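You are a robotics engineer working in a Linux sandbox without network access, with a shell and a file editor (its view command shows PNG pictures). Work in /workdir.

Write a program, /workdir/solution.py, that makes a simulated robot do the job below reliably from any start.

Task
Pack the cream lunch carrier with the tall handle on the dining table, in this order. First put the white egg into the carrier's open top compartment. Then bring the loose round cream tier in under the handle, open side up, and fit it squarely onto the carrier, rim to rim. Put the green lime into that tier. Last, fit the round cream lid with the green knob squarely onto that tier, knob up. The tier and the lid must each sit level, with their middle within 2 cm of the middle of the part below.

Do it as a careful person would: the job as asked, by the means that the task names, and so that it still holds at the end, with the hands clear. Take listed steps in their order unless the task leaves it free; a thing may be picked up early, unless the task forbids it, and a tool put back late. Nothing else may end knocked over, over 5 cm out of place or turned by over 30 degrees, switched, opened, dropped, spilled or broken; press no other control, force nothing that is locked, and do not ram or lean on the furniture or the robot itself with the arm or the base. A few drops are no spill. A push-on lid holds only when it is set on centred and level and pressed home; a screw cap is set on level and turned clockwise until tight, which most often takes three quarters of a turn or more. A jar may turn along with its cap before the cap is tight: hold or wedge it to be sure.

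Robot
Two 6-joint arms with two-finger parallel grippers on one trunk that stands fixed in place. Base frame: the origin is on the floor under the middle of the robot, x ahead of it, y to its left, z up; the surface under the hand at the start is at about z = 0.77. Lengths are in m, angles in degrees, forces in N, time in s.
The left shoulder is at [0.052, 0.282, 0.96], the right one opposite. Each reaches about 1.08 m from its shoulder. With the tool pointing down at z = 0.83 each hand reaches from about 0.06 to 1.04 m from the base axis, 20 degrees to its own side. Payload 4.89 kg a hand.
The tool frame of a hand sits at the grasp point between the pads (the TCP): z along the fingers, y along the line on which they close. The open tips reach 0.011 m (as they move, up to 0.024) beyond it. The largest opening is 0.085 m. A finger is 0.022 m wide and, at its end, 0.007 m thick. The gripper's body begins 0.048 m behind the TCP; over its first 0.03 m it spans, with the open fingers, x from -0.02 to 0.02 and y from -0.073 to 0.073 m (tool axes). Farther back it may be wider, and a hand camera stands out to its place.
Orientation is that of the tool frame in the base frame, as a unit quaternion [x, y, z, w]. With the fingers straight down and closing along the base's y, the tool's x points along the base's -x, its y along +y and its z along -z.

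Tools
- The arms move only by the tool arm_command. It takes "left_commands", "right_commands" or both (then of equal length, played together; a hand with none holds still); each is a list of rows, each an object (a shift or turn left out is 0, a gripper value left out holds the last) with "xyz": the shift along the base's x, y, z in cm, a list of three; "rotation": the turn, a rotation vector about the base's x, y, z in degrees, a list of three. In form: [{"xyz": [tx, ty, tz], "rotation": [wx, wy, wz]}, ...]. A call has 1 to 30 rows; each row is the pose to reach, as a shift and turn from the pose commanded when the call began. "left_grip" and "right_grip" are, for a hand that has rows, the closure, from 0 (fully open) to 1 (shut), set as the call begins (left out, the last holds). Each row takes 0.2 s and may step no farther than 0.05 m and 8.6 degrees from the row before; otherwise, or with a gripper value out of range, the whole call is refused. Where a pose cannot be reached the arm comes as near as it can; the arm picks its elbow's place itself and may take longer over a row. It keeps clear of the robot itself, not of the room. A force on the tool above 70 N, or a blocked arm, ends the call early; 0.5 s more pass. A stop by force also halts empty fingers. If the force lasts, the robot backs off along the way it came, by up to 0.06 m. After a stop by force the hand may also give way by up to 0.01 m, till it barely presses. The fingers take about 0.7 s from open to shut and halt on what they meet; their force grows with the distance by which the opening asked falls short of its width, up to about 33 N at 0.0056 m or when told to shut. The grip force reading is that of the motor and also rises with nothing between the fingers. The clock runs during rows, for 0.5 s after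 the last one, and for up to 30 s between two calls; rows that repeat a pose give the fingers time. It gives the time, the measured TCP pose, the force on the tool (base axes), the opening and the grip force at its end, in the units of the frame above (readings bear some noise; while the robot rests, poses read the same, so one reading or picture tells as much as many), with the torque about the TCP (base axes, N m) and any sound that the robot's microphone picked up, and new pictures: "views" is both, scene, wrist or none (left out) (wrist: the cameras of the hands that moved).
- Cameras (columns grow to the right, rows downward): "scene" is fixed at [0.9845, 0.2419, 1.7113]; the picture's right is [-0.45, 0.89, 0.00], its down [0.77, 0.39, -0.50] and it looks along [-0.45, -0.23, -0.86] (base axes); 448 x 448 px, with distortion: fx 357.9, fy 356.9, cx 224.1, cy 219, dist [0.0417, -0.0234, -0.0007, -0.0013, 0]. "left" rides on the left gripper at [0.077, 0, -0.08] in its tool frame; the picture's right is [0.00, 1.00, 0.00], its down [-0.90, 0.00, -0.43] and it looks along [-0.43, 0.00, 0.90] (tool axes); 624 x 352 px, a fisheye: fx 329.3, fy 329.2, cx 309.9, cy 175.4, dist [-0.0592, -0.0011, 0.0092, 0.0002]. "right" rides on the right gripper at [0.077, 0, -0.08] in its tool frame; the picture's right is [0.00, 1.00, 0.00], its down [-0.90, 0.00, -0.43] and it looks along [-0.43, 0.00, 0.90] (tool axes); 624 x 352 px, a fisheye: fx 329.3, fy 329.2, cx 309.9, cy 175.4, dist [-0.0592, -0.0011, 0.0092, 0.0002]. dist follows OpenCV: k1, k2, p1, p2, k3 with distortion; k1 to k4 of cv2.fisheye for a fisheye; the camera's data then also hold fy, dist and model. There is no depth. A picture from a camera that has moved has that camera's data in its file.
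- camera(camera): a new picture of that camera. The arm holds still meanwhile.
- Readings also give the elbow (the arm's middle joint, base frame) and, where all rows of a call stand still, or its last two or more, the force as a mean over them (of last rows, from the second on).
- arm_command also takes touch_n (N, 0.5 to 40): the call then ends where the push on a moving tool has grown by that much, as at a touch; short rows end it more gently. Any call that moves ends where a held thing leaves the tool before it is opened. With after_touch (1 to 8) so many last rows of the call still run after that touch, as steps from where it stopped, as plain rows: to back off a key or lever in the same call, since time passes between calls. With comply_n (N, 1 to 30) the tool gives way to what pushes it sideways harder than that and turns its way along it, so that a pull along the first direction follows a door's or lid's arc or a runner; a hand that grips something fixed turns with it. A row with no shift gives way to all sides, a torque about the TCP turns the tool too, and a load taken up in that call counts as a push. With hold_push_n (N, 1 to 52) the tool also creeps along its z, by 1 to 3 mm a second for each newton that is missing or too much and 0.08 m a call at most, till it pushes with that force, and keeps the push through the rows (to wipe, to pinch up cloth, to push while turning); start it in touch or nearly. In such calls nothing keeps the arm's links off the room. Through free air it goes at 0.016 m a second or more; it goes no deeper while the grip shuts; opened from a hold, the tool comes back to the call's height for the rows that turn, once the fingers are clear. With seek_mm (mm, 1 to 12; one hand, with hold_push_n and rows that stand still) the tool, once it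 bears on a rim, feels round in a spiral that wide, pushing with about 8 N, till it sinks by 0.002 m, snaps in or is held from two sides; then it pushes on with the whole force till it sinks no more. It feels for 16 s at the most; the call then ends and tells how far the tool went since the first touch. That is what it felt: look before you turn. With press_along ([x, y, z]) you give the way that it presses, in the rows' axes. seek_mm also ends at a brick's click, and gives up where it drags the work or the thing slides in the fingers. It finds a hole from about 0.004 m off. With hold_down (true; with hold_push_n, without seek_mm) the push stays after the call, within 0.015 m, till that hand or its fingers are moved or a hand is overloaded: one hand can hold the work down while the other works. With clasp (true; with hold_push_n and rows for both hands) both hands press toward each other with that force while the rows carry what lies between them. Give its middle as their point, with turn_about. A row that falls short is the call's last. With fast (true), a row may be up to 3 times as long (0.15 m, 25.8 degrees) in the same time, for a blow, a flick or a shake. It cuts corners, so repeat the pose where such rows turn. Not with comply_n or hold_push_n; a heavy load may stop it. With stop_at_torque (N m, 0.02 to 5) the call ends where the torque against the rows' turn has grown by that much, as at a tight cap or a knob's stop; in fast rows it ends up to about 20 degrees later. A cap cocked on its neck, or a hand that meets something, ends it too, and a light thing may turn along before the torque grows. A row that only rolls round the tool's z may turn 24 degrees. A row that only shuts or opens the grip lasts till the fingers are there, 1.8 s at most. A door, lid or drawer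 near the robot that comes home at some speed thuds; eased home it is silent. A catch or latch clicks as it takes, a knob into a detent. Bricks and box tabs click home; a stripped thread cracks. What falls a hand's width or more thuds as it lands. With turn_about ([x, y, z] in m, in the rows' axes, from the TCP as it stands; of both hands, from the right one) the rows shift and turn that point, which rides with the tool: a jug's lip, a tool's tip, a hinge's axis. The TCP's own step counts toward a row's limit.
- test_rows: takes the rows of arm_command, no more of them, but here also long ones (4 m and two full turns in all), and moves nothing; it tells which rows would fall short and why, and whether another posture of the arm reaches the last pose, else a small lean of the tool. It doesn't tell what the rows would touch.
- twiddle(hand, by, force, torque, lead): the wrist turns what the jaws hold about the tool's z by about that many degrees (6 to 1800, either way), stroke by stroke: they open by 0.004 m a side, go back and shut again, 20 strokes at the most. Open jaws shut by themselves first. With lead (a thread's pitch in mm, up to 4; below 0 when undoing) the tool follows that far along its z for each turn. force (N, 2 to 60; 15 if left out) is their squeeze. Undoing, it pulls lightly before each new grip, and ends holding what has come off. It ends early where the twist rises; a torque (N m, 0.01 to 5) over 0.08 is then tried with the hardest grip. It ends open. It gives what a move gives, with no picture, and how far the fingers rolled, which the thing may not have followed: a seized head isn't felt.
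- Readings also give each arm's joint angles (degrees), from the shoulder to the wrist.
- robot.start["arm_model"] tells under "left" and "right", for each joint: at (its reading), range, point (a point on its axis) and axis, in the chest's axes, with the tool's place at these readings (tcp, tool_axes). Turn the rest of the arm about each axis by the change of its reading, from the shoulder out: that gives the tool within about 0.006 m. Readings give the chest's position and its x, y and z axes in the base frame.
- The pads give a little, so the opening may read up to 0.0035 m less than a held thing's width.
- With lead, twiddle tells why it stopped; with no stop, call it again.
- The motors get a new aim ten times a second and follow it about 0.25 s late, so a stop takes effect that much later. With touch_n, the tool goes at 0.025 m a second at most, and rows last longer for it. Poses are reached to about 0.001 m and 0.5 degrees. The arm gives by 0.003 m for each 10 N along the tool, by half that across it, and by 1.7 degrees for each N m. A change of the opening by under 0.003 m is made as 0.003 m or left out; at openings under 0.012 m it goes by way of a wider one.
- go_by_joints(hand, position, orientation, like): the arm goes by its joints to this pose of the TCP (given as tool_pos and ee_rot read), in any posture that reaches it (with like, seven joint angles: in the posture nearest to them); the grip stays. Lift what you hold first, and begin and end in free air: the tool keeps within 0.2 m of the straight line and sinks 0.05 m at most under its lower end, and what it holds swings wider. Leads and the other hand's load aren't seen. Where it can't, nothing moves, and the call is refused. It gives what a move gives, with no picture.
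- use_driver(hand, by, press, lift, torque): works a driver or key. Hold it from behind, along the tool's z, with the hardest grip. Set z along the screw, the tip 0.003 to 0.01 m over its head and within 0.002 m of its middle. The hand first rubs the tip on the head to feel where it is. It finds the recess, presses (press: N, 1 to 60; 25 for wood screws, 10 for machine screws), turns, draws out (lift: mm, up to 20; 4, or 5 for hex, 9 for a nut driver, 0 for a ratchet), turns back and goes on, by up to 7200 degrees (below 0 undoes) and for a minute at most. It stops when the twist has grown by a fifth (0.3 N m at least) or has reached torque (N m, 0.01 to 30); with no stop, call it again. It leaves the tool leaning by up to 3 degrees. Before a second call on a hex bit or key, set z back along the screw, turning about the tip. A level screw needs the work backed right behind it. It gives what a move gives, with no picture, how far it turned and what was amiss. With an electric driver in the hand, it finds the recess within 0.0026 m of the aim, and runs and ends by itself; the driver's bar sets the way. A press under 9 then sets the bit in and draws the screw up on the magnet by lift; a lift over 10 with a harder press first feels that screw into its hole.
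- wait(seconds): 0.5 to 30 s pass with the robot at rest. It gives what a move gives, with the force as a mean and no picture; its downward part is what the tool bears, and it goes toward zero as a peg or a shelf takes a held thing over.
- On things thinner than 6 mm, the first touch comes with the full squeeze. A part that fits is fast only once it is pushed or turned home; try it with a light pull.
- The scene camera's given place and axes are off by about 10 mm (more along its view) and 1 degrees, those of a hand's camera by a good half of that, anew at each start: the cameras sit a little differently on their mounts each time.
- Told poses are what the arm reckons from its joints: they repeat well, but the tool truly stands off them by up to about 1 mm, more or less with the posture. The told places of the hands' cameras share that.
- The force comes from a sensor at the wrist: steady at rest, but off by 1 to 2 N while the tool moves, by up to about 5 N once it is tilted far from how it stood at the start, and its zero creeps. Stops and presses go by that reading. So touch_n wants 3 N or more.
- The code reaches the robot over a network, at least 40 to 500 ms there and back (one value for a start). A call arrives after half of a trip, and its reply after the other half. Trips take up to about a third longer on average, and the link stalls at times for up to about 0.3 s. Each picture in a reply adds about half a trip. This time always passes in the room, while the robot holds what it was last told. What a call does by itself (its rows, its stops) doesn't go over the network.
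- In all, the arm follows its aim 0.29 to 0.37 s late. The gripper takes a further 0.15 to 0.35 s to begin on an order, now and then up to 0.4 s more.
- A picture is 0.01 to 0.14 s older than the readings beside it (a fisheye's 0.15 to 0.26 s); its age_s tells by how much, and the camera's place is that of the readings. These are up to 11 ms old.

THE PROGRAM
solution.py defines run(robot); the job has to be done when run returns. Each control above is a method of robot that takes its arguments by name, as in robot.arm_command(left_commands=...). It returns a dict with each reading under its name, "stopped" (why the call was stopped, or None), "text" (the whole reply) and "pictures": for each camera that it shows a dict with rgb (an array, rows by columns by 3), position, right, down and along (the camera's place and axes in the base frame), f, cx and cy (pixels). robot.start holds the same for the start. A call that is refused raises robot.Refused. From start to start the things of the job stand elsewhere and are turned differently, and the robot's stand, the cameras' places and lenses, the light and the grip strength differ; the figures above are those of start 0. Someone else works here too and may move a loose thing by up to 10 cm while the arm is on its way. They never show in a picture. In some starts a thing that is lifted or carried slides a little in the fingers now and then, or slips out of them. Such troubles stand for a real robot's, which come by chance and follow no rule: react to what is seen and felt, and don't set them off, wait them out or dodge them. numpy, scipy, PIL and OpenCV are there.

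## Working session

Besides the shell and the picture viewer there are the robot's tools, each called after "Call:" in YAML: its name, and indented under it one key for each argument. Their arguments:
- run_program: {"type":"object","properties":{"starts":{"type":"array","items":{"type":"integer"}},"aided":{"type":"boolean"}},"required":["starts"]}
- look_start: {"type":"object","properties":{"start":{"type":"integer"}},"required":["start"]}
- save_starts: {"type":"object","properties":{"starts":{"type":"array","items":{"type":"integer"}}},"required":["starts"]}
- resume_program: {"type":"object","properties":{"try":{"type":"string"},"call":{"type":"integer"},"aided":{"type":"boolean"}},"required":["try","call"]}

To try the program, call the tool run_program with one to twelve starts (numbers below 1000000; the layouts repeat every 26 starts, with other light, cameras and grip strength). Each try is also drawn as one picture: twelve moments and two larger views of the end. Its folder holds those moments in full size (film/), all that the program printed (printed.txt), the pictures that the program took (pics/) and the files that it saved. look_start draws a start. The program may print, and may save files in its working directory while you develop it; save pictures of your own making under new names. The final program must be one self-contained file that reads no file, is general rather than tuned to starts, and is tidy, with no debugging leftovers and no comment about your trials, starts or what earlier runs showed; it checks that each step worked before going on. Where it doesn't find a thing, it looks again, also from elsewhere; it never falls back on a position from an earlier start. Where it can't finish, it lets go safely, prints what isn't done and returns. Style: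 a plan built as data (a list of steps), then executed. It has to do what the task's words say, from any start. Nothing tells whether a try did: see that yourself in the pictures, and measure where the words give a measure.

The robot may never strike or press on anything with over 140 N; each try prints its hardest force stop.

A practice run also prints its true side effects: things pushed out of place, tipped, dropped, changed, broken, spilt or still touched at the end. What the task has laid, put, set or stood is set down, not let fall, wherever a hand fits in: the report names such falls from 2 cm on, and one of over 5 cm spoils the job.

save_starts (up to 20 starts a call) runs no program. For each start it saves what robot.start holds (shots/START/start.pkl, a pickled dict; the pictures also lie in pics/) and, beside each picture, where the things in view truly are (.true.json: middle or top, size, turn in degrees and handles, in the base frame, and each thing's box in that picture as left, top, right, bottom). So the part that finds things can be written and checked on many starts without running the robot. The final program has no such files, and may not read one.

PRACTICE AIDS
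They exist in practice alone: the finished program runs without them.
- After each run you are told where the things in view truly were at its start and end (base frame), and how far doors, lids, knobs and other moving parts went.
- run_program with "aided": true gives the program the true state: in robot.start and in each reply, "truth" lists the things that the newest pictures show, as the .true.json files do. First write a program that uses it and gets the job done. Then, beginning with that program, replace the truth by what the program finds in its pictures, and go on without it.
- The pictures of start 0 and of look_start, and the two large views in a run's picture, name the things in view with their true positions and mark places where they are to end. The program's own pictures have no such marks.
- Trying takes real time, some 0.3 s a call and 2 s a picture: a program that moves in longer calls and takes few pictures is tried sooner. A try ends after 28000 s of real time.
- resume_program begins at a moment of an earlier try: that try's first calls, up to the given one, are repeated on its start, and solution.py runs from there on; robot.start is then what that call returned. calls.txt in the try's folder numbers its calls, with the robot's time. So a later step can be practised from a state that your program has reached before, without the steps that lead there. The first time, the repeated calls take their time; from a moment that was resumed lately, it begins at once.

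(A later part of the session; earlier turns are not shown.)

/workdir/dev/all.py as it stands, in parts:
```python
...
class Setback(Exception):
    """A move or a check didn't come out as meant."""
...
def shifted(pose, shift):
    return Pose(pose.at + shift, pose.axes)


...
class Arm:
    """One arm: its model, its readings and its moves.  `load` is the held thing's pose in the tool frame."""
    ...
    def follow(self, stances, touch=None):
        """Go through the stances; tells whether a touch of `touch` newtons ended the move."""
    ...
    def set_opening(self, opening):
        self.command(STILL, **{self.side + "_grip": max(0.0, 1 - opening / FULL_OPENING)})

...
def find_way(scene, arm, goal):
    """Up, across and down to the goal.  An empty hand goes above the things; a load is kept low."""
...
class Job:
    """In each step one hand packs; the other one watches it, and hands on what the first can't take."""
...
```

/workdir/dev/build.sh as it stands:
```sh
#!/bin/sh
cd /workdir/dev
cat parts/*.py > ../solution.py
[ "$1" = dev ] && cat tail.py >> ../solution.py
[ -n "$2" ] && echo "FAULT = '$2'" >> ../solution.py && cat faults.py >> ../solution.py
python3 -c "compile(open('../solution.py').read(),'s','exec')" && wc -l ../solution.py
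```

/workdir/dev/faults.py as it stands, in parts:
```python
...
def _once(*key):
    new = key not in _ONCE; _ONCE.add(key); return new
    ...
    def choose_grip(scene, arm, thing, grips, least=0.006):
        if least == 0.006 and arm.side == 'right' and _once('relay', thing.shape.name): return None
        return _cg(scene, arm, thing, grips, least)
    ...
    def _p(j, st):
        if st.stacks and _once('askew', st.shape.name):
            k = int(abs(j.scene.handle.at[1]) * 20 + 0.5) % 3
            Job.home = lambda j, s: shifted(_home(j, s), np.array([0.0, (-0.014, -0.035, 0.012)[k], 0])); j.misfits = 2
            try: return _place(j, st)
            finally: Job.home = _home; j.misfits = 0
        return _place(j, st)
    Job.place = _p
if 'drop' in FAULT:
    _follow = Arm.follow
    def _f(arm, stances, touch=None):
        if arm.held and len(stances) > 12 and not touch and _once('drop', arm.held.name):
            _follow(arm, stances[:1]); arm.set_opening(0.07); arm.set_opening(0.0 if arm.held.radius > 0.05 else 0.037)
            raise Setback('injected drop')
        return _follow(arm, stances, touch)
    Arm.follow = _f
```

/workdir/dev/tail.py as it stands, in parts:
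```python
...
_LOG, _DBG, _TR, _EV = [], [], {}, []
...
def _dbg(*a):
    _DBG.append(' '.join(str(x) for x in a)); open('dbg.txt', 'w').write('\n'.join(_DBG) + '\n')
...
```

```bash
cd /workdir/dev && python3 t18.py 013 | cut -c1-400; for r in ../runs/013*; do echo $r; awk '/see_again .* lid /{f=1} f' $r/dbg.txt | grep -v "grip'\|END" | cut -c1-170 | sed 's/cpu.*//; s/mounts.*//; s/stopped in row/row/; s/TOUCH.*as far along as/T/' | tail -12; done | head -120
```

```text
013_start214 ['duck egg at [ 0. -1. 15.]', 'lunch carrier tier slid [ 1. -1.  2.] tilt 0']
013_start27 ['lunch carrier tier slid [ 2. -1. 12.] tilt 2']
013_start34 ['lunch carrier tier slid [ 3. -0. -0.] tilt 1']
013_start35 []
013_start37 ['duck egg at [ 0.  1. 16.]']
013_start44 ['duck egg at [ 1. -1. 15.]']
013_start47 []
013_start69 ['lunch carrier tier moved [  8. -50.] at pic 13 t137.1', 'lunch carrier tier slid [ 1. -0.  3.] tilt 1']
../runs/013_start214
231.8 see_again [24] lid True [0.1, -0.6, 0.0] tilt 0.0/0 merit 0.82 
    235.2 left {'touch_n': 4.0}  [0.7377, 0.2169, 0.8268] w 0.0465 0.0 F [0.9, -3.2, 2.1] 
239.0 see_load [25] lid [-0.4, 0.2, 0.0] tilt 0.3/0 load [36.1  0.4 44.7] 
244.6 see_again [26, 27] carrier True [0.1, -0.2, -0.0] tilt 0.0/0 merit 0.80 
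244.6 see_top [26, 27] [-0.6, -0.4, -0.0] tilt 0.0/0 
244.6 see_load [26, 27] lid [-0.5, 0.1, -1.1] tilt 1.2/1 load [42.5  0.6 50. ] 
    251.1 left {'touch_n': 5.0}  [0.7095, -0.2575, 1.005] w 0.0229 33.5 F [1.8, 1.6, 3.2] 
    253.7 left {'touch_n': 4.0} row 10 (left hand): T t [0.7099, -0.2578, 0.9912] w 0.0229 32.6 F [1.7, 1.5, 5.0] 
265.7 see_again [28, 29] carrier True [-0.1, 0.1, -0.0] tilt 0.0/0 merit 0.87 
265.7 see_top [28, 29] [-0.9, -0.1, -0.0] tilt 0.0/0 
265.7 see_in_carrier None lid [-0.2, 0.1, -0.4] tilt 0.1/0 true [0.711, -0.269, 0.949] 
../runs/013_start27
241.1 see_again [24] lid True [0.8, 0.2, 0.0] tilt 0.0/0 merit 0.87 
    244.9 left {'touch_n': 4.0}  [0.8774, 0.1876, 0.8265] w 0.0464 0.0 F [1.9, 0.9, -3.9] 
249.6 see_load [25] lid [0.3, 0.5, 0.6] tilt 0.6/0 load [35.8  0.  44.3] 
255.3 see_again [26, 27] carrier True [0.5, 0.0, 0.0] tilt 0.0/0 merit 0.86 
255.3 see_top [26, 27] [-0.1, 0.6, 0.0] tilt 0.0/0 
255.3 see_load [26, 27] lid [-0.2, 1.3, 0.3] tilt 1.3/1 load [37.6  0.6 44.6] 
    262.4 left {'touch_n': 5.0}  [0.7599, -0.2091, 0.9971] w 0.0235 41.9 F [3.2, 0.2, -2.5] 
    265.0 left {'touch_n': 4.0} row 10 (left hand): T t [0.76, -0.209, 0.9838] w 0.0235 41.8 F [3.4, -0.2, -0.7] 
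277.2 see_again [28, 29] carrier True [0.1, 0.2, 0.0] tilt 0.0/0 merit 0.91 
277.2 see_top [28, 29] [-0.4, 0.8, 0.0] tilt 0.0/0 
277.2 see_in_carrier None lid [-0.5, 0.2, -0.1] tilt 0.1/0 true [0.761, -0.22, 0.949] 
../runs/013_start34
247.8 see_again [24] lid True [-0.2, -0.2, 0.0] tilt 0.0/0 merit 0.82 
    251.7 left {'touch_n': 4.0}  [0.7515, 0.1489, 0.8261] w 0.0464 0.1 F [0.3, 0.1, -1.1] 
255.8 see_load [25] lid [0.1, 0.1, 0.1] tilt 0.1/0 load [35.4  0.2 44.7] 
261.7 see_again [26, 27] carrier True [-0.0, 0.3, 0.0] tilt 0.0/0 merit 0.81 
261.7 see_top [26, 27] [0.0, -0.1, 0.0] tilt 0.0/0 
261.7 see_load [26, 27] lid [0.6, 0.7, 0.3] tilt 0.7/0 load [35.4  0.4 44.9] 
    268.8 left {'touch_n': 5.0}  [0.7585, -0.3072, 0.9958] w 0.0235 30.8 F [-1.1, 1.1, -1.5] 
    271.6 left {'touch_n': 4.0} row 10 (left hand): T t [0.7584, -0.3077, 0.9831] w 0.0235 31.3 F [-0.8, 0.8, 0.4] 
284.4 see_again [28, 29] carrier True [-0.4, 0.3, 0.0] tilt 0.0/0 merit 0.83 
284.4 see_top [28, 29] [-0.2, 0.1, 0.0] tilt 0.0/0 
284.4 see_in_carrier None lid [-0.1, 0.9, 0.1] tilt 0.1/0 true [0.759, -0.32, 0.949] 
../runs/013_start35
248.5 see_again [24] lid True [0.9, 0.2, 0.0] tilt 0.0/0 merit 0.91 
    252.4 left {'touch_n': 4.0}  [0.8638, 0.0492, 0.8271] w 0.0464 0.0 F [0.6, 0.3, 0.5] 
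256.8 see_load [25] lid [0.2, 0.8, 0.0] tilt 0.6/0 load [36.5  0.5 44.4] 
263.0 see_again [26, 27] carrier True [-0.0, -0.4, -0.0] tilt 0.0/0 merit 0.82 
263.0 see_top [26, 27] [0.4, -0.4, -0.0] tilt 0.0/0 
263.0 see_load [26, 27] lid [0.3, 1.1, 0.1] tilt 1.5/1 load [37.2  0.5 44.4] 
    270.4 left {'touch_n': 5.0}  [0.7579, -0.3092, 0.9974] w 0.0238 42.4 F [2.7, 0.3, -0.3] 
    273.2 left {'touch_n': 4.0} row 10 (left hand): T t [0.7577, -0.3094, 0.9836] w 0.0238 43.2 F [2.5, -0.6, 1.0] 
285.9 see_again [28, 29] carrier True [-0.0, 0.0, -0.0] tilt 0.0/0 merit 0.87 
285.9 see_top [28, 29] [0.4, 0.1, -0.0] tilt 0.0/0 
285.9 see_in_carrier None lid [0.7, 0.0, -0.3] tilt 0.1/0 true [0.758, -0.32, 0.949] 
../runs/013_start37
260.9 see_again [24] lid True [-0.0, -0.1, 0.0] tilt 0.0/0 merit 0.91 
    264.7 left {'touch_n': 4.0}  [0.8191, 0.1693, 0.826] w 0.0464 0.0 F [-1.2, -0.2, 0.2] 
268.7 see_load [25] lid [0.1, 0.6, -0.2] tilt 0.1/0 load [35.7  0.5 45.2] 
274.7 see_again [26, 27] carrier True [-0.4, -0.5, -0.0] tilt 0.0/0 merit 0.90 
274.7 see_top [26, 27] [-0.2, -0.2, -0.0] tilt 0.0/0 
274.7 see_load [26, 27] lid [0.2, 0.8, 0.4] tilt 0.5/0 load [36.   0.8 44.6] 
    281.9 left {'touch_n': 5.0}  [0.7077, -0.2072, 0.9965] w 0.0236 26.6 F [-2.4, -2.6, -4.2] 
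    284.6 left {'touch_n': 4.0} row 10 (left hand): T t [0.7066, -0.2078, 0.9836] w 0.0236 26.4 F [-1.6, -2.1, -3.6] 
297.6 see_again [28, 29] carrier True [-0.5, -0.2, -0.0] tilt 0.0/0 merit 0.88 
297.6 see_top [28, 29] [-0.1, -0.1, -0.0] tilt 0.0/0 
297.6 see_in_carrier None lid [0.1, -0.2, -0.3] tilt 0.1/0 true [0.708, -0.22, 0.949] 
../runs/013_start44
265.1 see_again [24] lid True [0.2, -0.1, 0.0] tilt 0.0/0 merit 0.89 
    269.2 left {'touch_n': 4.0}  [0.7808, 0.1195, 0.8271] w 0.0464 0.1 F [-1.3, 2.5, -4.8] 
273.7 see_load [25] lid [0.0, 0.1, 0.3] tilt 0.2/0 load [36.8  0.1 45.2] 
281.8 see_again [26, 27] carrier True [-0.2, 0.1, -0.0] tilt 0.0/0 merit 0.86 
281.8 see_top [26, 27] [0.3, 0.4, -0.0] tilt 0.0/0 
281.8 see_load [26, 27] lid [0.3, 1.1, -1.0] tilt 0.7/1 load [38.3  0.6 45.4] 
    289.6 left {'touch_n': 5.0}  [0.7078, -0.2594, 0.998] w 0.0232 43.5 F [-1.2, -2.9, 0.0] 
    292.5 left {'touch_n': 4.0} row 10 (left hand): T t [0.7081, -0.2595, 0.9848] w 0.0232 43.2 F [-1.1, -2.9, 1.1] 
305.8 see_again [28, 29] carrier True [-0.4, -0.0, -0.0] tilt 0.0/0 merit 0.88 
305.8 see_top [28, 29] [0.0, 0.3, -0.0] tilt 0.0/0 
305.8 see_in_carrier None lid [-0.5, -0.0, -0.2] tilt 0.2/0 true [0.709, -0.27, 0.949] 
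../runs/013_start47
238.4 see_again [24] lid True [-0.0, -0.7, 0.0] tilt 0.0/0 merit 0.81 
    241.8 left {'touch_n': 4.0}  [0.8687, 0.2463, 0.8263] w 0.0464 0.1 F [-0.7, -0.4, -1.0] 
245.6 see_load [25] lid [0.1, -0.0, 0.2] tilt 0.4/0 load [35.8 -0.3 45. ] 
252.3 see_again [26, 27] carrier True [-1.0, -0.5, -0.0] tilt 0.0/0 merit 0.78 
252.3 see_top [26, 27] [-0.2, -0.1, -0.0] tilt 0.0/0 
252.3 see_load [26, 27] lid [-0.1, 0.5, 1.1] tilt 0.8/0 load [43.5 -0.5 51. ] 
    258.9 left {'touch_n': 5.0}  [0.7584, -0.2595, 1.0056] w 0.0227 45.0 F [0.4, 0.7, 0.5] 
    261.4 left {'touch_n': 4.0} row 10 (left hand): T t [0.7582, -0.2589, 0.9933] w 0.0227 44.5 F [-0.3, -0.3, 1.4] 
273.4 see_again [28, 29] carrier True [-0.8, -0.3, -0.0] tilt 0.0/0 merit 0.86 
273.4 see_top [28, 29] [-0.3, 0.1, -0.0] tilt 0.0/0 
273.4 see_in_carrier None lid [-0.6, 0.3, 0.0] tilt 0.0/0 true [0.759, -0.271, 0.949] 
../runs/013_start69
262.8 see_again [25] lid True [0.4, 0.8, 0.0] tilt 0.0/0 merit 0.82 
    266.9 left {'touch_n': 4.0}  [0.7211, 0.2519, 0.8266] w 0.0464 0.1 F [0.9, -1.1, -1.4] 
271.2 see_load [26] lid [-0.6, 0.3, -0.0] tilt 0.4/0 load [36.8  0.6 44.2] 
277.0 see_again [27, 28] carrier True [-0.2, 1.2, -0.0] tilt 0.0/0 merit 0.83 
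277.0 see_top [27, 28] [0.2, 1.5, -0.0] tilt 0.0/0 
277.0 see_load [27, 28] lid [0.3, 2.5, 0.3] tilt 0.8/0 load [40.9  0.4 46.5] 
    284.6 left {'touch_n': 5.0}  [0.7078, -0.2088, 1.0011] w 0.023 22.0 F [1.0, -0.6, -0.5] 
    287.4 left {'touch_n': 4.0} row 10 (left hand): T t [0.7084, -0.2086, 0.9878] w 0.023 21.6 F [0.0, -0.5, 0.5] 
300.4 see_again [29, 30] carrier True [-0.6, 1.2, -0.0] tilt 0.0/0 merit 0.86 
300.4 see_top [29, 30] [0.0, 1.4, -0.0] tilt 0.0/0 
300.4 see_in_carrier None lid [-0.4, 2.0, -0.3] tilt 0.1/0 true [0.709, -0.22, 0.949] 
```

View /workdir/runs/013_start35/film.png

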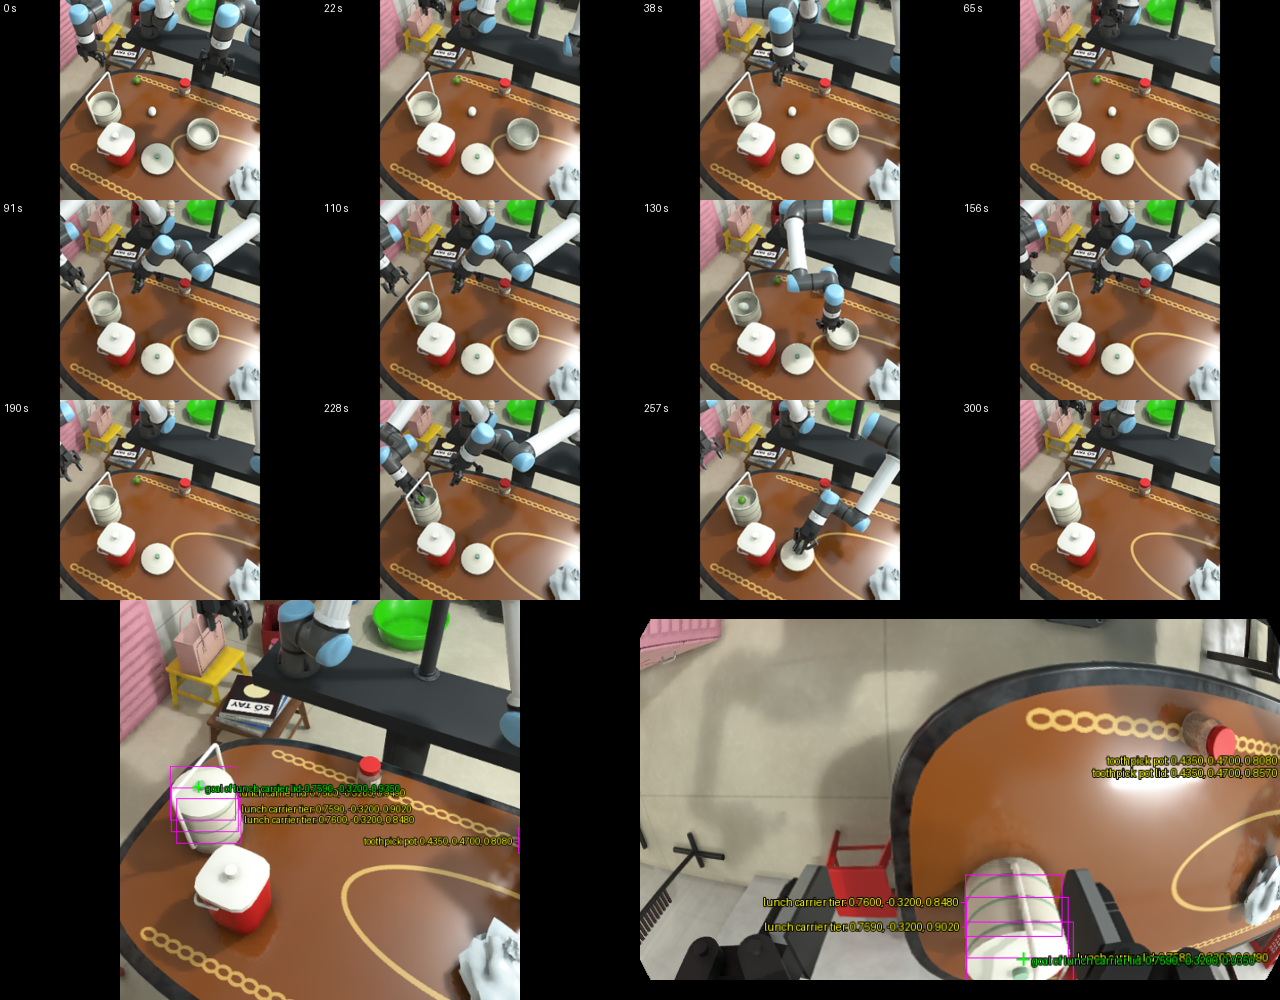

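```bash
cd /workdir/dev && python3 - <<'E'
s=open('faults.py').read()
s=s[:s.index("if 'drop' in FAULT:")]
s=s.replace("np.array([0.0, (-0.014, -0.035, 0.012)[k], 0])","np.array([0.0, j.packer.inward * (-0.014, -0.035, 0.012)[k], 0])")
s=s.replace("least == 0.006 and arm.side == 'right' and","least == 0.006 and")
s+='''if 'drop' in FAULT:
    _CASES = {628: 'lid gate', 753: 'lid half', 691: 'lid rim', 672: 'lid mid', 727: 'tier mid', 603: 'tier rim', 666: 'egg mid',
              693: 'lime mid', 575: 'lime rim', 644: 'lime gate', 597: 'tier gate', 737: 'lid most'}
    _CASE = []
    def _case(arm, phase):
        if not _CASE:
            x = _TR['egg']['centre'][0] * 1000; _CASE.append(_CASES[min(_CASES, key=lambda k: abs(k - x))]); _dbg('CASE', _CASE)
        return arm.held and _CASE[0] == f'{arm.held.name} {phase}' and _once('drop')
    def _lose(arm):
        w = arm.opening; arm.set_opening(min(0.085, w + 0.02)); arm.set_opening(0.0 if arm.held.radius > 0.05 else 0.037)
        raise Setback('injected drop')
    _go, _slide, _place0 = Job.go, Arm.slide, Job.place
    def _g(j, arm, pose):
        if arm.held and _case(arm, 'mid'):
            way = find_way(j.scene, arm, pose); arm.follow(way[:len(way) // 2]); _lose(arm)
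        return _go(j, arm, pose)
    _IN = []
    def _s(arm, *poses, **k):
        if _IN and len(poses) == 2 and not k:
            for phase, f in (('gate', 0.0), ('half', 0.45), ('most', 0.75), ('rim', 1.0)):
                if _case(arm, phase):
                    _slide(arm, poses[0], shifted(poses[0], f * (poses[1].at - poses[0].at))); _lose(arm)
        return _slide(arm, *poses, **k)
    def _pl(j, st):
        _IN.append(1)
        try: return _place0(j, st)
        finally: _IN.clear()
    Job.go, Arm.slide, Job.place = _g, _s, _pl
'''
open('faults.py','w').write(s)
E
./build.sh dev drop
```

```text
1451 ../solution.py
```

Call:
run_program:
  starts: [52,53,54,55,56,57,58,59,60,61,62,63]
  aided: true

```text
start 52: the program did not end by itself; ended at 337 s after 136 calls; force stops 0; side effects: lunch carrier lid was dropped, not set down; picture: runs/014_start52/film.png
truly, at the start (base frame, m): duck egg middle [0.628, 0.033, 0.79], turned -130.0 degrees; lunch carrier tier top [0.71, -0.27, 0.829], turned 180.0 degrees; lunch carrier tier middle [0.409, 0.361, 0.799], turned 43.0 degrees; lunch carrier tier middle [0.71, -0.27, 0.848], turned 180.0 degrees; lime middle [0.382, -0.1, 0.789], turned 168.0 degrees; lunch carrier tier top [0.409, 0.361, 0.78], turned 43.0 degrees; lunch carrier lid middle [0.757, 0.22, 0.792], turned -108.0 degrees; lunch carrier middle [0.71, -0.27, 0.903], turned 180.0 degrees; peanuts jar lid middle [0.38, 0.05, 0.854], turned 180.0 degrees; toothpick pot lid middle [0.385, 0.52, 0.857], turned 180.0 degrees; ice flask lid middle [0.875, -0.08, 0.943], turned 180.0 degrees; peanuts jar middle [0.38, 0.05, 0.814], turned 180.0 degrees; toothpick pot middle [0.385, 0.52, 0.808], turned 180.0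 degrees; ice flask middle [0.875, -0.085, 0.845], turned 180.0 degrees
truly, at the end (base frame, m): lunch carrier tier middle [0.71, -0.27, 0.902], turned -1.0 degrees; lunch carrier tier middle [0.71, -0.27, 0.848], turned 180.0 degrees; lime middle [0.713, -0.267, 0.902], turned -127.0 degrees; lunch carrier tier top [0.71, -0.27, 0.883], turned -1.0 degrees; lunch carrier lid middle [0.645, -0.118, 0.792], turned 167.0 degrees; toothpick pot lid middle [0.385, 0.52, 0.857], turned 180.0 degrees; toothpick pot middle [0.385, 0.52, 0.808], turned 180.0 degrees; lunch carrier middle [0.71, -0.27, 0.903], turned 180.0 degrees; peanuts jar lid middle [0.38, 0.05, 0.854], turned 180.0 degrees; knotted prawn cracker bag middle [0.525, 0.63, 0.812], turned -160.0 degrees
The lid slipped over the carrier: injected drop.

start 53: the program ran to its end; ended at 1098 s after 386 calls; force stops 0; side effects: lunch carrier lid was dropped, not set down; picture: runs/014_start53/film.png
truly, at the start (base frame, m): duck egg middle [0.753, -0.072, 0.79], turned 174.0 degrees; lunch carrier tier top [0.76, -0.22, 0.829], turned 180.0 degrees; lunch carrier tier middle [0.486, 0.269, 0.799], turned -24.0 degrees; lunch carrier tier middle [0.76, -0.22, 0.848], turned 180.0 degrees; lime middle [0.432, 0.002, 0.789], turned -136.0 degrees; lunch carrier tier top [0.486, 0.269, 0.78], turned -24.0 degrees; lunch carrier lid middle [0.888, 0.187, 0.792], turned -176.0 degrees; lunch carrier middle [0.76, -0.22, 0.903], turned 180.0 degrees; peanuts jar lid middle [0.43, 0.1, 0.854], turned 180.0 degrees; ice flask lid middle [0.925, -0.03, 0.943], turned 180.0 degrees; peanuts jar middle [0.43, 0.1, 0.814], turned 180.0 degrees; ice flask middle [0.925, -0.035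, 0.845], turned 180.0 degrees; knotted rice cake bag middle [0.84, 0.59, 0.826], turned -160.0 degrees; toothpick pot lid middle [0.435, 0.57, 0.857], turned 180.0 degrees
truly, at the end (base frame, m): lunch carrier tier middle [0.762, -0.22, 0.902], turned -74.0 degrees; lunch carrier tier middle [0.76, -0.22, 0.848], turned 180.0 degrees; lime middle [0.763, -0.225, 0.902], turned -106.0 degrees; lunch carrier tier top [0.762, -0.22, 0.883], turned -74.0 degrees; lunch carrier lid middle [0.725, -0.108, 0.85], turned 82.0 degrees; toothpick pot middle [0.435, 0.57, 0.808], turned 180.0 degrees
The lid slipped over the carrier: injected drop.
Trying again to fit the lid onto that tier: the carrier isn't seen.
Trying again to fit the lid onto that tier: the carrier isn't seen.
Trying again to fit the lid onto that tier: the carrier isn't seen.
Trying again to fit the lid onto that tier: the carrier isn't seen.
Not done: fit the lid onto that tier.

start 54: the program ran to its end; ended at 387 s after 136 calls; force stops 0; side effects: none; picture: runs/014_start54/film.png
truly, at the start (base frame, m): duck egg middle [0.691, -0.103, 0.79], turned 127.0 degrees; lunch carrier tier top [0.71, -0.27, 0.829], turned 180.0 degrees; lunch carrier tier middle [0.402, 0.316, 0.799], turned -38.0 degrees; lunch carrier tier middle [0.71, -0.27, 0.848], turned 180.0 degrees; lime middle [0.453, -0.163, 0.789], turned -146.0 degrees; lunch carrier tier top [0.402, 0.316, 0.78], turned -38.0 degrees; lunch carrier lid middle [0.815, 0.195, 0.792], turned -71.0 degrees; lunch carrier middle [0.71, -0.27, 0.903], turned 180.0 degrees; ice flask lid middle [0.875, -0.08, 0.943], turned 180.0 degrees; toothpick pot lid middle [0.385, 0.52, 0.857], turned 180.0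 degrees; ice flask middle [0.875, -0.085, 0.845], turned 180.0 degrees; peanuts jar lid middle [0.38, 0.05, 0.854], turned 180.0 degrees; toothpick pot middle [0.385, 0.52, 0.808], turned 180.0 degrees; knotted rice cake bag middle [0.79, 0.54, 0.826], turned -160.0 degrees; peanuts jar middle [0.38, 0.05, 0.814], turned 180.0 degrees; knotted prawn cracker bag middle [0.525, 0.63, 0.812], turned -160.0 degrees
truly, at the end (base frame, m): lunch carrier tier middle [0.71, -0.271, 0.902], turned -73.0 degrees; lunch carrier tier middle [0.71, -0.27, 0.848], turned 180.0 degrees; lunch carrier lid middle [0.71, -0.271, 0.949], turned -158.0 degrees; toothpick pot lid middle [0.385, 0.52, 0.857], turned 180.0 degrees; toothpick pot middle [0.385, 0.52, 0.808], turned 180.0 degrees; knotted prawn cracker bag middle [0.525, 0.63, 0.812], turned -160.0 degrees
The lid slipped over the carrier: injected drop.
Trying again to fit the lid onto that tier: the lid sat askew.

start 55: the program ran to its end; ended at 439 s after 152 calls; force stops 0; side effects: none; picture: runs/014_start55/film.png
truly, at the start (base frame, m): duck egg middle [0.672, 0.039, 0.79], turned -101.0 degrees; lunch carrier tier top [0.71, -0.27, 0.829], turned 180.0 degrees; lunch carrier tier middle [0.364, 0.223, 0.799], turned 51.0 degrees; lunch carrier tier middle [0.71, -0.27, 0.848], turned 180.0 degrees; lime middle [0.483, 0.067, 0.789], turned 29.0 degrees; lunch carrier tier top [0.364, 0.223, 0.78], turned 51.0 degrees; lunch carrier lid middle [0.823, 0.199, 0.792], turned 26.0 degrees; peanuts jar lid middle [0.38, 0.05, 0.854], turned 180.0 degrees; lunch carrier middle [0.71, -0.27, 0.903], turned 180.0 degrees; peanuts jar middle [0.38, 0.05, 0.814], turned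 180.0 degrees; ice flask lid middle [0.875, -0.08, 0.943], turned 180.0 degrees; ice flask middle [0.875, -0.085, 0.845], turned 180.0 degrees; toothpick pot lid middle [0.385, 0.52, 0.857], turned 180.0 degrees; toothpick pot middle [0.385, 0.52, 0.808], turned 180.0 degrees
truly, at the end (base frame, m): lunch carrier tier middle [0.709, -0.269, 0.902], turned -37.0 degrees; lunch carrier tier middle [0.71, -0.27, 0.848], turned 180.0 degrees; lunch carrier lid middle [0.709, -0.269, 0.949], turned -70.0 degrees; toothpick pot lid middle [0.385, 0.52, 0.857], turned 180.0 degrees; toothpick pot middle [0.385, 0.52, 0.808], turned 180.0 degrees; knotted prawn cracker bag middle [0.525, 0.63, 0.812], turned -160.0 degrees
Trying again to fit the lid onto that tier: injected drop.

start 56: the program ran to its end; ended at 370 s after 151 calls; force stops 0; side effects: none; picture: runs/014_start56/film.png
truly, at the start (base frame, m): duck egg middle [0.727, 0.109, 0.79], turned -1.0 degrees; lunch carrier tier top [0.76, -0.22, 0.829], turned 180.0 degrees; lunch carrier tier middle [0.423, 0.356, 0.799], turned 166.0 degrees; lunch carrier tier middle [0.76, -0.22, 0.848], turned 180.0 degrees; lime middle [0.604, 0.036, 0.789], turned -87.0 degrees; lunch carrier tier top [0.423, 0.356, 0.78], turned 166.0 degrees; lunch carrier lid middle [0.727, 0.296, 0.792], turned -33.0 degrees; peanuts jar lid middle [0.43, 0.1, 0.854], turned 180.0 degrees; lunch carrier middle [0.76, -0.22, 0.903], turned 180.0 degrees; peanuts jar middle [0.43, 0.1, 0.814], turned 180.0 degrees; ice flask lid middle [0.925, -0.03, 0.943], turned 180.0 degrees; toothpick pot lid middle [0.435, 0.57, 0.857], turned 180.0 degrees
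truly, at the end (base frame, m): lunch carrier tier middle [0.76, -0.22, 0.902], turned 107.0 degrees; lunch carrier tier middle [0.76, -0.22, 0.848], turned 180.0 degrees; lime middle [0.76, -0.224, 0.902], turned -29.0 degrees; lunch carrier tier top [0.76, -0.22, 0.883], turned 107.0 degrees; lunch carrier lid middle [0.721, 0.31, 0.792], turned -34.0 degrees; toothpick pot lid middle [0.435, 0.57, 0.857], turned 180.0 degrees; toothpick pot middle [0.435, 0.57, 0.808], turned 180.0 degrees
Trying again to fit the loose tier onto the carrier: injected drop.
Trying again to fit the lid onto that tier: no clear way for the left arm.
Trying again to fit the lid onto that tier: no clear way for the left arm.
Trying again to fit the lid onto that tier: no clear way for the left arm.
Trying again to fit the lid onto that tier: no clear way for the left arm.
Trying again to fit the lid onto that tier: no clear way for the left arm.
Trying again to fit the lid onto that tier: no clear way for the left arm.
Trying again to fit the lid onto that tier: no clear way for the left arm.
Trying again to fit the lid onto that tier: no clear way for the left arm.
Trying again to fit the lid onto that tier: no clear way for the left arm.
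Trying again to fit the lid onto that tier: no clear way for the left arm.
Trying again to fit the lid onto that tier: no clear way for the left arm.
Trying again to fit the lid onto that tier: no clear way for the left arm.
Not done: fit the lid onto that tier.

start 57: the program ran to its end; ended at 332 s after 166 calls; force stops 0; side effects: lunch carrier tier is still touched; picture: runs/014_start57/film.png
truly, at the start (base frame, m): duck egg middle [0.603, 0.055, 0.79], turned 16.0 degrees; lunch carrier tier top [0.71, -0.22, 0.829], turned 180.0 degrees; lunch carrier tier middle [0.431, 0.413, 0.799], turned -136.0 degrees; lunch carrier tier middle [0.71, -0.22, 0.848], turned 180.0 degrees; lime middle [0.604, -0.098, 0.789], turned 143.0 degrees; lunch carrier tier top [0.431, 0.413, 0.78], turned -136.0 degrees; lunch carrier lid middle [0.834, 0.198, 0.792], turned 178.0 degrees; peanuts jar lid middle [0.38, 0.1, 0.854], turned 180.0 degrees; peanuts jar middle [0.38, 0.1, 0.814], turned 180.0 degrees; lunch carrier middle [0.71, -0.22, 0.903], turned 180.0 degrees; toothpick pot lid middle [0.385, 0.57, 0.857], turned 180.0 degrees; ice flask lid middle [0.875, -0.03, 0.943], turned 180.0 degrees; toothpick pot middle [0.385, 0.57, 0.808], turned 180.0 degrees
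truly, at the end (base frame, m): duck egg middle [0.71, -0.224, 0.849], turned 89.0 degrees; lunch carrier tier top [0.71, -0.218, 0.829], turned -180.0 degrees; lunch carrier tier middle [0.413, -0.35, 1.107], turned -144.0 degrees; lunch carrier tier middle [0.71, -0.218, 0.848], turned -180.0 degrees; lime middle [0.604, -0.098, 0.789], turned 143.0 degrees; lunch carrier tier top [0.414, -0.352, 1.087], turned -144.0 degrees; lunch carrier lid middle [0.834, 0.198, 0.792], turned 178.0 degrees; toothpick pot lid middle [0.385, 0.57, 0.857], turned 180.0 degrees; toothpick pot middle [0.385, 0.57, 0.808], turned 180.0 degrees
Trying again to fit the loose tier onto the carrier: injected drop.
Trying again to fit the loose tier onto the carrier: the tier met something on the way in.
Trying again to fit the loose tier onto the carrier: the tier met something on the way in.
Trying again to fit the loose tier onto the carrier: the tier met something on the way in.
Trying again to fit the loose tier onto the carrier: the tier met something on the way in.
Trying again to fit the loose tier onto the carrier: the tier met something on the way in.
Trying again to fit the loose tier onto the carrier: the tier met something on the way in.
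Trying again to fit the loose tier onto the carrier: the tier met something on the way in.
Trying again to fit the loose tier onto the carrier: the tier met something on the way in.
Trying again to fit the loose tier onto the carrier: the tier met something on the way in.
Trying again to fit the loose tier onto the carrier: the tier met something on the way in.
Trying again to fit the loose tier onto the carrier: the tier met something on the way in.
Not done: fit the loose tier onto the carrier.
Not done: put the lime into that tier.
Not done: fit the lid onto that tier.

start 58: the program ran to its end; ended at 913 s after 333 calls; force stops 0; side effects: counter egg broken; counter egg was dropped, not set down; duck egg was let fall 6090 cm into its place; picture: runs/014_start58/film.png
truly, at the start (base frame, m): duck egg middle [0.666, -0.134, 0.79], turned -178.0 degrees; lunch carrier tier top [0.71, -0.27, 0.829], turned 180.0 degrees; lunch carrier tier middle [0.419, 0.246, 0.799], turned -116.0 degrees; lunch carrier tier middle [0.71, -0.27, 0.848], turned 180.0 degrees; lime middle [0.539, 0.022, 0.789], turned -115.0 degrees; lunch carrier tier top [0.419, 0.246, 0.78], turned -116.0 degrees; lunch carrier lid middle [0.749, 0.218, 0.792], turned -161.0 degrees; lunch carrier middle [0.71, -0.27, 0.903], turned 180.0 degrees; knotted rice cake bag middle [0.79, 0.54, 0.826], turned -160.0 degrees; ice flask lid middle [0.875, -0.08, 0.943], turned 180.0 degrees; ice flask middle [0.875, -0.085, 0.845], turned 180.0 degrees; toothpick pot lid middle [0.385, 0.52, 0.857], turned 180.0 degrees; knotted prawn cracker bag middle [0.525, 0.63, 0.812], turned -160.0 degrees; toothpick pot middle [0.385, 0.52, 0.808], turned 180.0 degrees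; peanuts jar lid middle [0.38, 0.05, 0.854], turned 180.0 degrees
truly, at the end (base frame, m): duck egg middle [-126.004, -3.746, -59.981], turned -142.0 degrees; lunch carrier tier top [0.71, -0.27, 0.829], turned 180.0 degrees; lunch carrier tier middle [0.419, 0.246, 0.799], turned -116.0 degrees; lunch carrier tier middle [0.71, -0.27, 0.848], turned 180.0 degrees; lime middle [0.539, 0.022, 0.789], turned -115.0 degrees; lunch carrier tier top [0.419, 0.246, 0.78], turned -116.0 degrees; lunch carrier lid middle [0.749, 0.218, 0.792], turned -161.0 degrees; toothpick pot middle [0.385, 0.52, 0.808], turned 180.0 degrees; knotted prawn cracker bag middle [0.525, 0.63, 0.812], turned -160.0 degrees
Trying again to put the egg into the top compartment: injected drop.
Not done: put the egg into the top compartment.
Not done: fit the loose tier onto the carrier.
Not done: put the lime into that tier.
Not done: fit the lid onto that tier.

start 59: the program ran to its end; ended at 366 s after 147 calls; force stops 0; side effects: none; picture: runs/014_start59/film.png
truly, at the start (base frame, m): duck egg middle [0.693, 0.012, 0.79], turned 104.0 degrees; lunch carrier tier top [0.71, -0.27, 0.829], turned 180.0 degrees; lunch carrier tier middle [0.483, 0.352, 0.799], turned 80.0 degrees; lunch carrier tier middle [0.71, -0.27, 0.848], turned 180.0 degrees; lime middle [0.509, -0.221, 0.789], turned -95.0 degrees; lunch carrier tier top [0.483, 0.352, 0.78], turned 80.0 degrees; lunch carrier lid middle [0.733, 0.227, 0.792], turned 38.0 degrees; lunch carrier middle [0.71, -0.27, 0.903], turned 180.0 degrees; ice flask lid middle [0.875, -0.08, 0.943], turned 180.0 degrees; toothpick pot lid middle [0.385, 0.52, 0.857], turned 180.0 degrees; peanuts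 jar lid middle [0.38, 0.05, 0.854], turned 180.0 degrees; knotted rice cake bag middle [0.79, 0.54, 0.826], turned -160.0 degrees; ice flask middle [0.875, -0.085, 0.845], turned 180.0 degrees
truly, at the end (base frame, m): lunch carrier tier middle [0.71, -0.27, 0.902], turned 45.0 degrees; lunch carrier tier middle [0.71, -0.27, 0.848], turned 180.0 degrees; lunch carrier lid middle [0.709, -0.269, 0.949], turned -47.0 degrees; toothpick pot lid middle [0.385, 0.52, 0.857], turned 180.0 degrees; toothpick pot middle [0.385, 0.52, 0.808], turned 180.0 degrees; knotted prawn cracker bag middle [0.525, 0.63, 0.812], turned -160.0 degrees
Trying again to put the lime into that tier: injected drop.

start 60: the program ran to its end; ended at 287 s after 123 calls; force stops 0; side effects: lime was dropped, not set down; lime was let fall 7 cm into its place; picture: runs/014_start60/film.png
truly, at the start (base frame, m): duck egg middle [0.575, -0.134, 0.79], turned -140.0 degrees; lunch carrier tier top [0.76, -0.32, 0.829], turned -180.0 degrees; lunch carrier tier middle [0.439, 0.241, 0.799], turned -39.0 degrees; lunch carrier tier middle [0.76, -0.32, 0.848], turned -180.0 degrees; lime middle [0.441, -0.289, 0.789], turned 49.0 degrees; lunch carrier tier top [0.439, 0.241, 0.78], turned -39.0 degrees; lunch carrier lid middle [0.763, 0.149, 0.792], turned -173.0 degrees; peanuts jar lid middle [0.43, 0.0, 0.854], turned 180.0 degrees; toothpick pot lid middle [0.435, 0.47, 0.857], turned -180.0 degrees; peanuts jar middle [0.43, 0.0, 0.814], turned -180.0 degrees; toothpick pot middle [0.435, 0.47, 0.808], turned -180.0 degrees; lunch carrier middle [0.76, -0.32, 0.903], turned 180.0 degrees; knotted prawn cracker bag middle [0.575, 0.58, 0.812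], turned -160.0 degrees
truly, at the end (base frame, m): lunch carrier tier middle [0.76, -0.32, 0.902], turned -107.0 degrees; lunch carrier tier middle [0.76, -0.32, 0.848], turned -180.0 degrees; lunch carrier lid middle [0.759, -0.32, 0.949], turned 102.0 degrees; toothpick pot lid middle [0.435, 0.47, 0.857], turned -180.0 degrees; toothpick pot middle [0.435, 0.47, 0.808], turned -180.0 degrees
Trying again to fit the loose tier onto the carrier: the tier has moved.
Trying again to fit the loose tier onto the carrier: the tier has moved.
The lime slipped over the carrier: injected drop.

start 61: the program ran to its end; ended at 419 s after 157 calls; force stops 0; side effects: none; picture: runs/014_start61/film.png
truly, at the start (base frame, m): duck egg middle [0.644, -0.1, 0.79], turned 32.0 degrees; lunch carrier tier top [0.76, -0.32, 0.829], turned -180.0 degrees; lunch carrier tier middle [0.664, 0.196, 0.799], turned -141.0 degrees; lunch carrier tier middle [0.76, -0.32, 0.848], turned -180.0 degrees; lime middle [0.484, -0.288, 0.789], turned -68.0 degrees; lunch carrier tier top [0.664, 0.196, 0.78], turned -141.0 degrees; lunch carrier lid middle [0.874, 0.046, 0.792], turned 86.0 degrees; peanuts jar lid middle [0.43, 0.0, 0.854], turned 180.0 degrees; peanuts jar middle [0.43, 0.0, 0.814], turned -180.0 degrees; lunch carrier middle [0.76, -0.32, 0.903], turned 180.0 degrees
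truly, at the end (base frame, m): lunch carrier tier middle [0.759, -0.319, 0.902], turned 179.0 degrees; lunch carrier tier middle [0.76, -0.32, 0.848], turned -180.0 degrees; lunch carrier lid middle [0.758, -0.319, 0.949], turned 16.0 degrees; toothpick pot lid middle [0.435, 0.47, 0.857], turned -180.0 degrees; toothpick pot middle [0.435, 0.47, 0.808], turned -180.0 degrees
The lime slipped over the carrier: injected drop.

start 62: the program ran to its end; ended at 398 s after 162 calls; force stops 0; side effects: none; picture: runs/014_start62/film.png
truly, at the start (base frame, m): duck egg middle [0.597, 0.011, 0.79], turned 99.0 degrees; lunch carrier tier top [0.71, -0.22, 0.829], turned -180.0 degrees; lunch carrier tier middle [0.391, 0.261, 0.799], turned -16.0 degrees; lunch carrier tier middle [0.71, -0.22, 0.848], turned -180.0 degrees; lime middle [0.508, -0.052, 0.789], turned -143.0 degrees; lunch carrier tier top [0.391, 0.261, 0.78], turned -16.0 degrees; lunch carrier lid middle [0.698, 0.19, 0.792], turned 16.0 degrees; peanuts jar lid middle [0.38, 0.1, 0.854], turned 180.0 degrees; peanuts jar middle [0.38, 0.1, 0.814], turned -180.0 degrees; lunch carrier middle [0.71, -0.22, 0.903], turned 180.0 degrees; toothpick pot lid middle [0.385, 0.57, 0.857], turned -180.0 degrees; ice flask lid middle [0.875, -0.03, 0.943], turned -180.0 degrees; toothpick pot middle [0.385, 0.57, 0.808], turned -180.0 degrees
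truly, at the end (base frame, m): lunch carrier tier middle [0.712, -0.208, 0.902], turned -108.0 degrees; lunch carrier tier middle [0.712, -0.209, 0.848], turned -179.0 degrees; lunch carrier lid middle [0.712, -0.209, 0.949], turned -54.0 degrees; toothpick pot lid middle [0.385, 0.57, 0.857], turned -180.0 degrees; toothpick pot middle [0.385, 0.57, 0.808], turned -180.0 degrees
The tier slipped over the carrier: injected drop.

start 63: the program ran to its end; ended at 400 s after 170 calls; force stops 0; side effects: none; picture: runs/014_start63/film.png
truly, at the start (base frame, m): duck egg middle [0.737, -0.053, 0.79], turned 63.0 degrees; lunch carrier tier top [0.71, -0.22, 0.829], turned 180.0 degrees; lunch carrier tier middle [0.419, 0.298, 0.799], turned 33.0 degrees; lunch carrier tier middle [0.71, -0.22, 0.848], turned 180.0 degrees; lime middle [0.491, -0.029, 0.789], turned 58.0 degrees; lunch carrier tier top [0.419, 0.298, 0.78], turned 33.0 degrees; lunch carrier lid middle [0.831, 0.169, 0.792], turned -147.0 degrees; lunch carrier middle [0.71, -0.22, 0.903], turned 180.0 degrees; peanuts jar lid middle [0.38, 0.1, 0.854], turned 180.0 degrees; peanuts jar middle [0.38, 0.1, 0.814], turned 180.0 degrees; toothpick pot lid middle [0.385, 0.57, 0.857], turned 180.0 degrees; ice flask lid middle [0.875, -0.03, 0.943], turned 180.0 degrees; toothpick pot middle [0.385, 0.57, 0.808], turned 180.0 degrees
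truly, at the end (base frame, m): lunch carrier tier middle [0.711, -0.22, 0.902], turned -37.0 degrees; lunch carrier tier middle [0.71, -0.22, 0.848], turned 180.0 degrees; lunch carrier lid middle [0.709, -0.221, 0.949], turned 122.0 degrees; toothpick pot middle [0.385, 0.57, 0.808], turned 180.0 degrees
Trying again to fit the loose tier onto the carrier: the tier has moved.
Trying again to fit the loose tier onto the carrier: the tier has moved.
The lid slipped over the carrier: injected drop.
Trying again to fit the lid onto that tier: the lid sat askew.
Trying again to fit the lid onto that tier: the lid didn't settle.
```

```bash
cd /workdir/runs && tail -25 014_start52/printed.txt | cut -c1-200; echo; tail -12 014_start52/dbg.txt | cut -c1-200; echo; echo ==== 57; awk '/injected/{f=1} f' 014_start57/dbg.txt | cut -c1-200 | head -40; grep -B8 -m1 injected 014_start57/dbg.txt | cut -c1-200
```

```text
The lid slipped over the carrier: injected drop.

253.9 see_load [25] lid [0.4, -0.1, 0.8] tilt 0.3/0 load [36.6  0.2 45. ] cpu 0.1
259.4 see_again [26, 27] carrier True [0.2, -0.1, -0.0] tilt 0.0/0 merit 0.85 cpu 0.1
259.4 see_top [26, 27] [0.4, -0.1, -0.0] tilt 0.0/0 cpu 0.0
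259.4 see_load [26, 27] lid [0.1, 0.3, 0.3] tilt 1.1/0 load [37.3 -0.1 45. ] cpu 0.2
    263.2 left {'left_grip': 0.48705882352941177}  [0.6414, -0.0882, 1.0196] w 0.0435 0.2 F [-1.1, -2.3, 1.6] 
    265.0 left {'left_grip': 1.0}  [0.6414, -0.0882, 1.0196] w 0.0 14.5 F [-1.4, -2.1, 1.6] 
!!! The lid slipped over the carrier: injected drop.
    268.0 left {'left_grip': 0.45882352941176474}  [0.6413, -0.0882, 1.0196] w 0.0464 0.1 F [-1.6, -2.5, 1.6] 
    278.6 left {'left_grip': 0.0}  [0.6393, -0.1133, 1.0913] w 0.0851 0.1 F [-1.2, -0.8, 1.0] 
278.6 see_again [28, 29] carrier True [0.2, 0.3, -0.0] tilt 0.0/0 merit 0.86 cpu 0.2
278.6 see_top [28, 29] [0.5, 0.3, -0.0] tilt 0.0/0 cpu 0.0
278.6 see_in_carrier None lid None true [0.645, -0.118, 0.792] mounts [-3.5  6.1 11.9  9.1  2.2  3.9] [ 2.1  3.  -1.6  0.8  1.5  0.6] cpu 0.5

==== 57
!!! Trying again to fit the loose tier onto the carrier: injected drop.
157.7 see_again [17, 18] carrier True [-0.3, -0.2, 0.0] tilt 0.0/0 merit 0.86 cpu 0.1
157.7 see_top [17, 18] [-0.4, 0.1, 0.0] tilt 0.0/0 cpu 0.0
157.7 see_load [17, 18] tier [-1.2, -0.4, 21.4] tilt 0.1/0 load [ 7.4 71.2 53.6] cpu 0.1
    161.4 right {'touch_n': 5.0} stopped in row 4 (right hand): TOUCH's line, as far along as t [0.7195, -0.3433, 0.9493] w 0.0048 33.9 F [-0.6, 0.3, 0.6] 
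!!! Trying again to fit the loose tier onto the carrier: the tier met something on the way in.
166.8 see_again [19, 20] carrier True [-0.3, -0.2, 0.0] tilt 0.0/0 merit 0.86 cpu 0.1
166.8 see_top [19, 20] [-0.4, 0.1, 0.0] tilt 0.0/0 cpu 0.0
166.8 see_load [19, 20] tier [-1.7, -0.7, 20.7] tilt 0.4/0 load [ 7.4 71.2 53.6] cpu 0.1
    170.5 right {'touch_n': 5.0} stopped in row 4 (right hand): TOUCH's line, as far along as t [0.7192, -0.3453, 0.9499] w 0.0048 34.5 F [-0.8, 0.6, 0.1] 
!!! Trying again to fit the loose tier onto the carrier: the tier met something on the way in.
175.7 see_again [21, 22] carrier True [-0.3, -0.1, 0.0] tilt 0.0/0 merit 0.88 cpu 0.1
175.7 see_top [21, 22] [-0.4, 0.2, 0.0] tilt 0.0/0 cpu 0.0
175.7 see_load [21, 22] tier [-1.8, -0.7, 20.9] tilt 0.1/0 load [ 7.4 71.2 53.6] cpu 0.1
    179.4 right {'touch_n': 5.0} stopped in row 4 (right hand): TOUCH's line, as far along as t [0.719, -0.3456, 0.9501] w 0.0048 34.4 F [-0.9, 0.7, 0.0] 
!!! Trying again to fit the loose tier onto the carrier: the tier met something on the way in.
184.7 see_again [23, 24] carrier True [-0.3, -0.2, 0.0] tilt 0.0/0 merit 0.89 cpu 0.1
184.7 see_top [23, 24] [-0.4, 0.2, 0.0] tilt 0.0/0 cpu 0.0
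184.7 see_load [23, 24] tier [-1.7, -0.3, 20.7] tilt 0.5/0 load [ 7.4 71.2 53.6] cpu 0.1
    188.5 right {'touch_n': 5.0} stopped in row 4 (right hand): TOUCH's line, as far along as t [0.7197, -0.3441, 0.9496] w 0.0048 34.3 F [-0.9, 0.2, 1.1] 
!!! Trying again to fit the loose tier onto the carrier: the tier met something on the way in.
195.6 see_again [25, 26] carrier True [-0.3, -0.1, 0.0] tilt 0.0/0 merit 0.90 cpu 0.1
195.6 see_top [25, 26] [-0.4, 0.2, 0.0] tilt 0.0/0 cpu 0.0
195.6 see_load [25, 26] tier [-1.1, -0.0, 19.8] tilt 0.1/1 load [ 7.4 71.2 53.6] cpu 0.1
    199.4 right {'touch_n': 5.0} stopped in row 4 (right hand): TOUCH's line, as far along as t [0.7196, -0.3434, 0.9498] w 0.0048 33.8 F [-0.3, 1.2, 0.6] 
!!! Trying again to fit the loose tier onto the carrier: the tier met something on the way in.
204.8 see_again [27, 28] carrier True [-0.3, -0.2, 0.0] tilt 0.0/0 merit 0.89 cpu 0.1
204.8 see_top [27, 28] [-0.4, 0.1, 0.0] tilt 0.0/0 cpu 0.0
204.8 see_load [27, 28] tier [-1.5, -0.7, 20.7] tilt 0.7/0 load [ 7.4 71.2 53.6] cpu 0.1
    208.5 right {'touch_n': 5.0} stopped in row 4 (right hand): TOUCH's line, as far along as t [0.7194, -0.3447, 0.9496] w 0.0048 34.1 F [-0.8, 0.8, 0.9] 
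!!! Trying again to fit the loose tier onto the carrier: the tier met something on the way in.
213.7 see_again [29, 30] carrier True [-0.4, -0.1, 0.0] tilt 0.0/0 merit 0.88 cpu 0.1
213.7 see_top [29, 30] [-0.4, 0.2, 0.0] tilt 0.0/0 cpu 0.0
213.7 see_load [29, 30] tier [-2.2, -0.8, 20.1] tilt 0.7/0 load [ 7.4 71.2 53.6] cpu 0.1
    217.4 right {'touch_n': 5.0} stopped in row 4 (right hand): TOUCH's line, as far along as t [0.7195, -0.3446, 0.9498] w 0.0048 34.4 F [-1.2, 0.8, 1.2] 
!!! Trying again to fit the loose tier onto the carrier: the tier met something on the way in.
222.6 see_again [31, 32] carrier True [-0.3, -0.2, 0.0] tilt 0.0/0 merit 0.89 cpu 0.1
222.6 see_top [31, 32] [-0.4, 0.1, 0.0] tilt 0.0/0 cpu 0.0
222.6 see_load [31, 32] tier [-1.7, -0.2, 20.9] tilt 0.2/0 load [ 7.4 71.2 53.6] cpu 0.1
    226.3 right {'touch_n': 5.0} stopped in row 4 (right hand): TOUCH's line, as far along as t [0.7198, -0.3458, 0.9498] w 0.0048 34.3 F [-1.3, -0.1, 1.9] 
    125.7 right {'touch_n': 4.0}  [0.4512, 0.3403, 0.8152] w 0.0336 0.0 F [-0.6, -0.2, 0.7] 
    127.4 right {'right_grip': 1.0}  [0.4513, 0.3403, 0.8152] w 0.0048 34.4 F [-0.3, 0.2, 0.4] 
129.5 see_load [14] tier [1.2, -0.1, 0.9] tilt 1.4/2 load [ 8.4 71.3 48.2] cpu 0.1
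146.9 see_again [15, 16] carrier True [-0.4, -0.2, 0.0] tilt 0.0/0 merit 0.95 cpu 0.1
146.9 see_top [15, 16] [-0.4, 0.0, 0.0] tilt 0.0/0 cpu 0.0
146.9 see_load [15, 16] tier [1.7, -0.9, 2.2] tilt 2.4/2 load [ 7.4 71.2 53.6] cpu 0.1
    150.8 right {'right_grip': 0.7082352941176471}  [0.7195, -0.3514, 0.9515] w 0.0248 0.1 F [-0.8, -0.1, 0.6] 
    152.5 right {'right_grip': 1.0}  [0.7195, -0.3514, 0.9513] w 0.0048 34.9 F [-1.0, 0.0, 0.4] 
!!! Trying again to fit the loose tier onto the carrier: injected drop.
```

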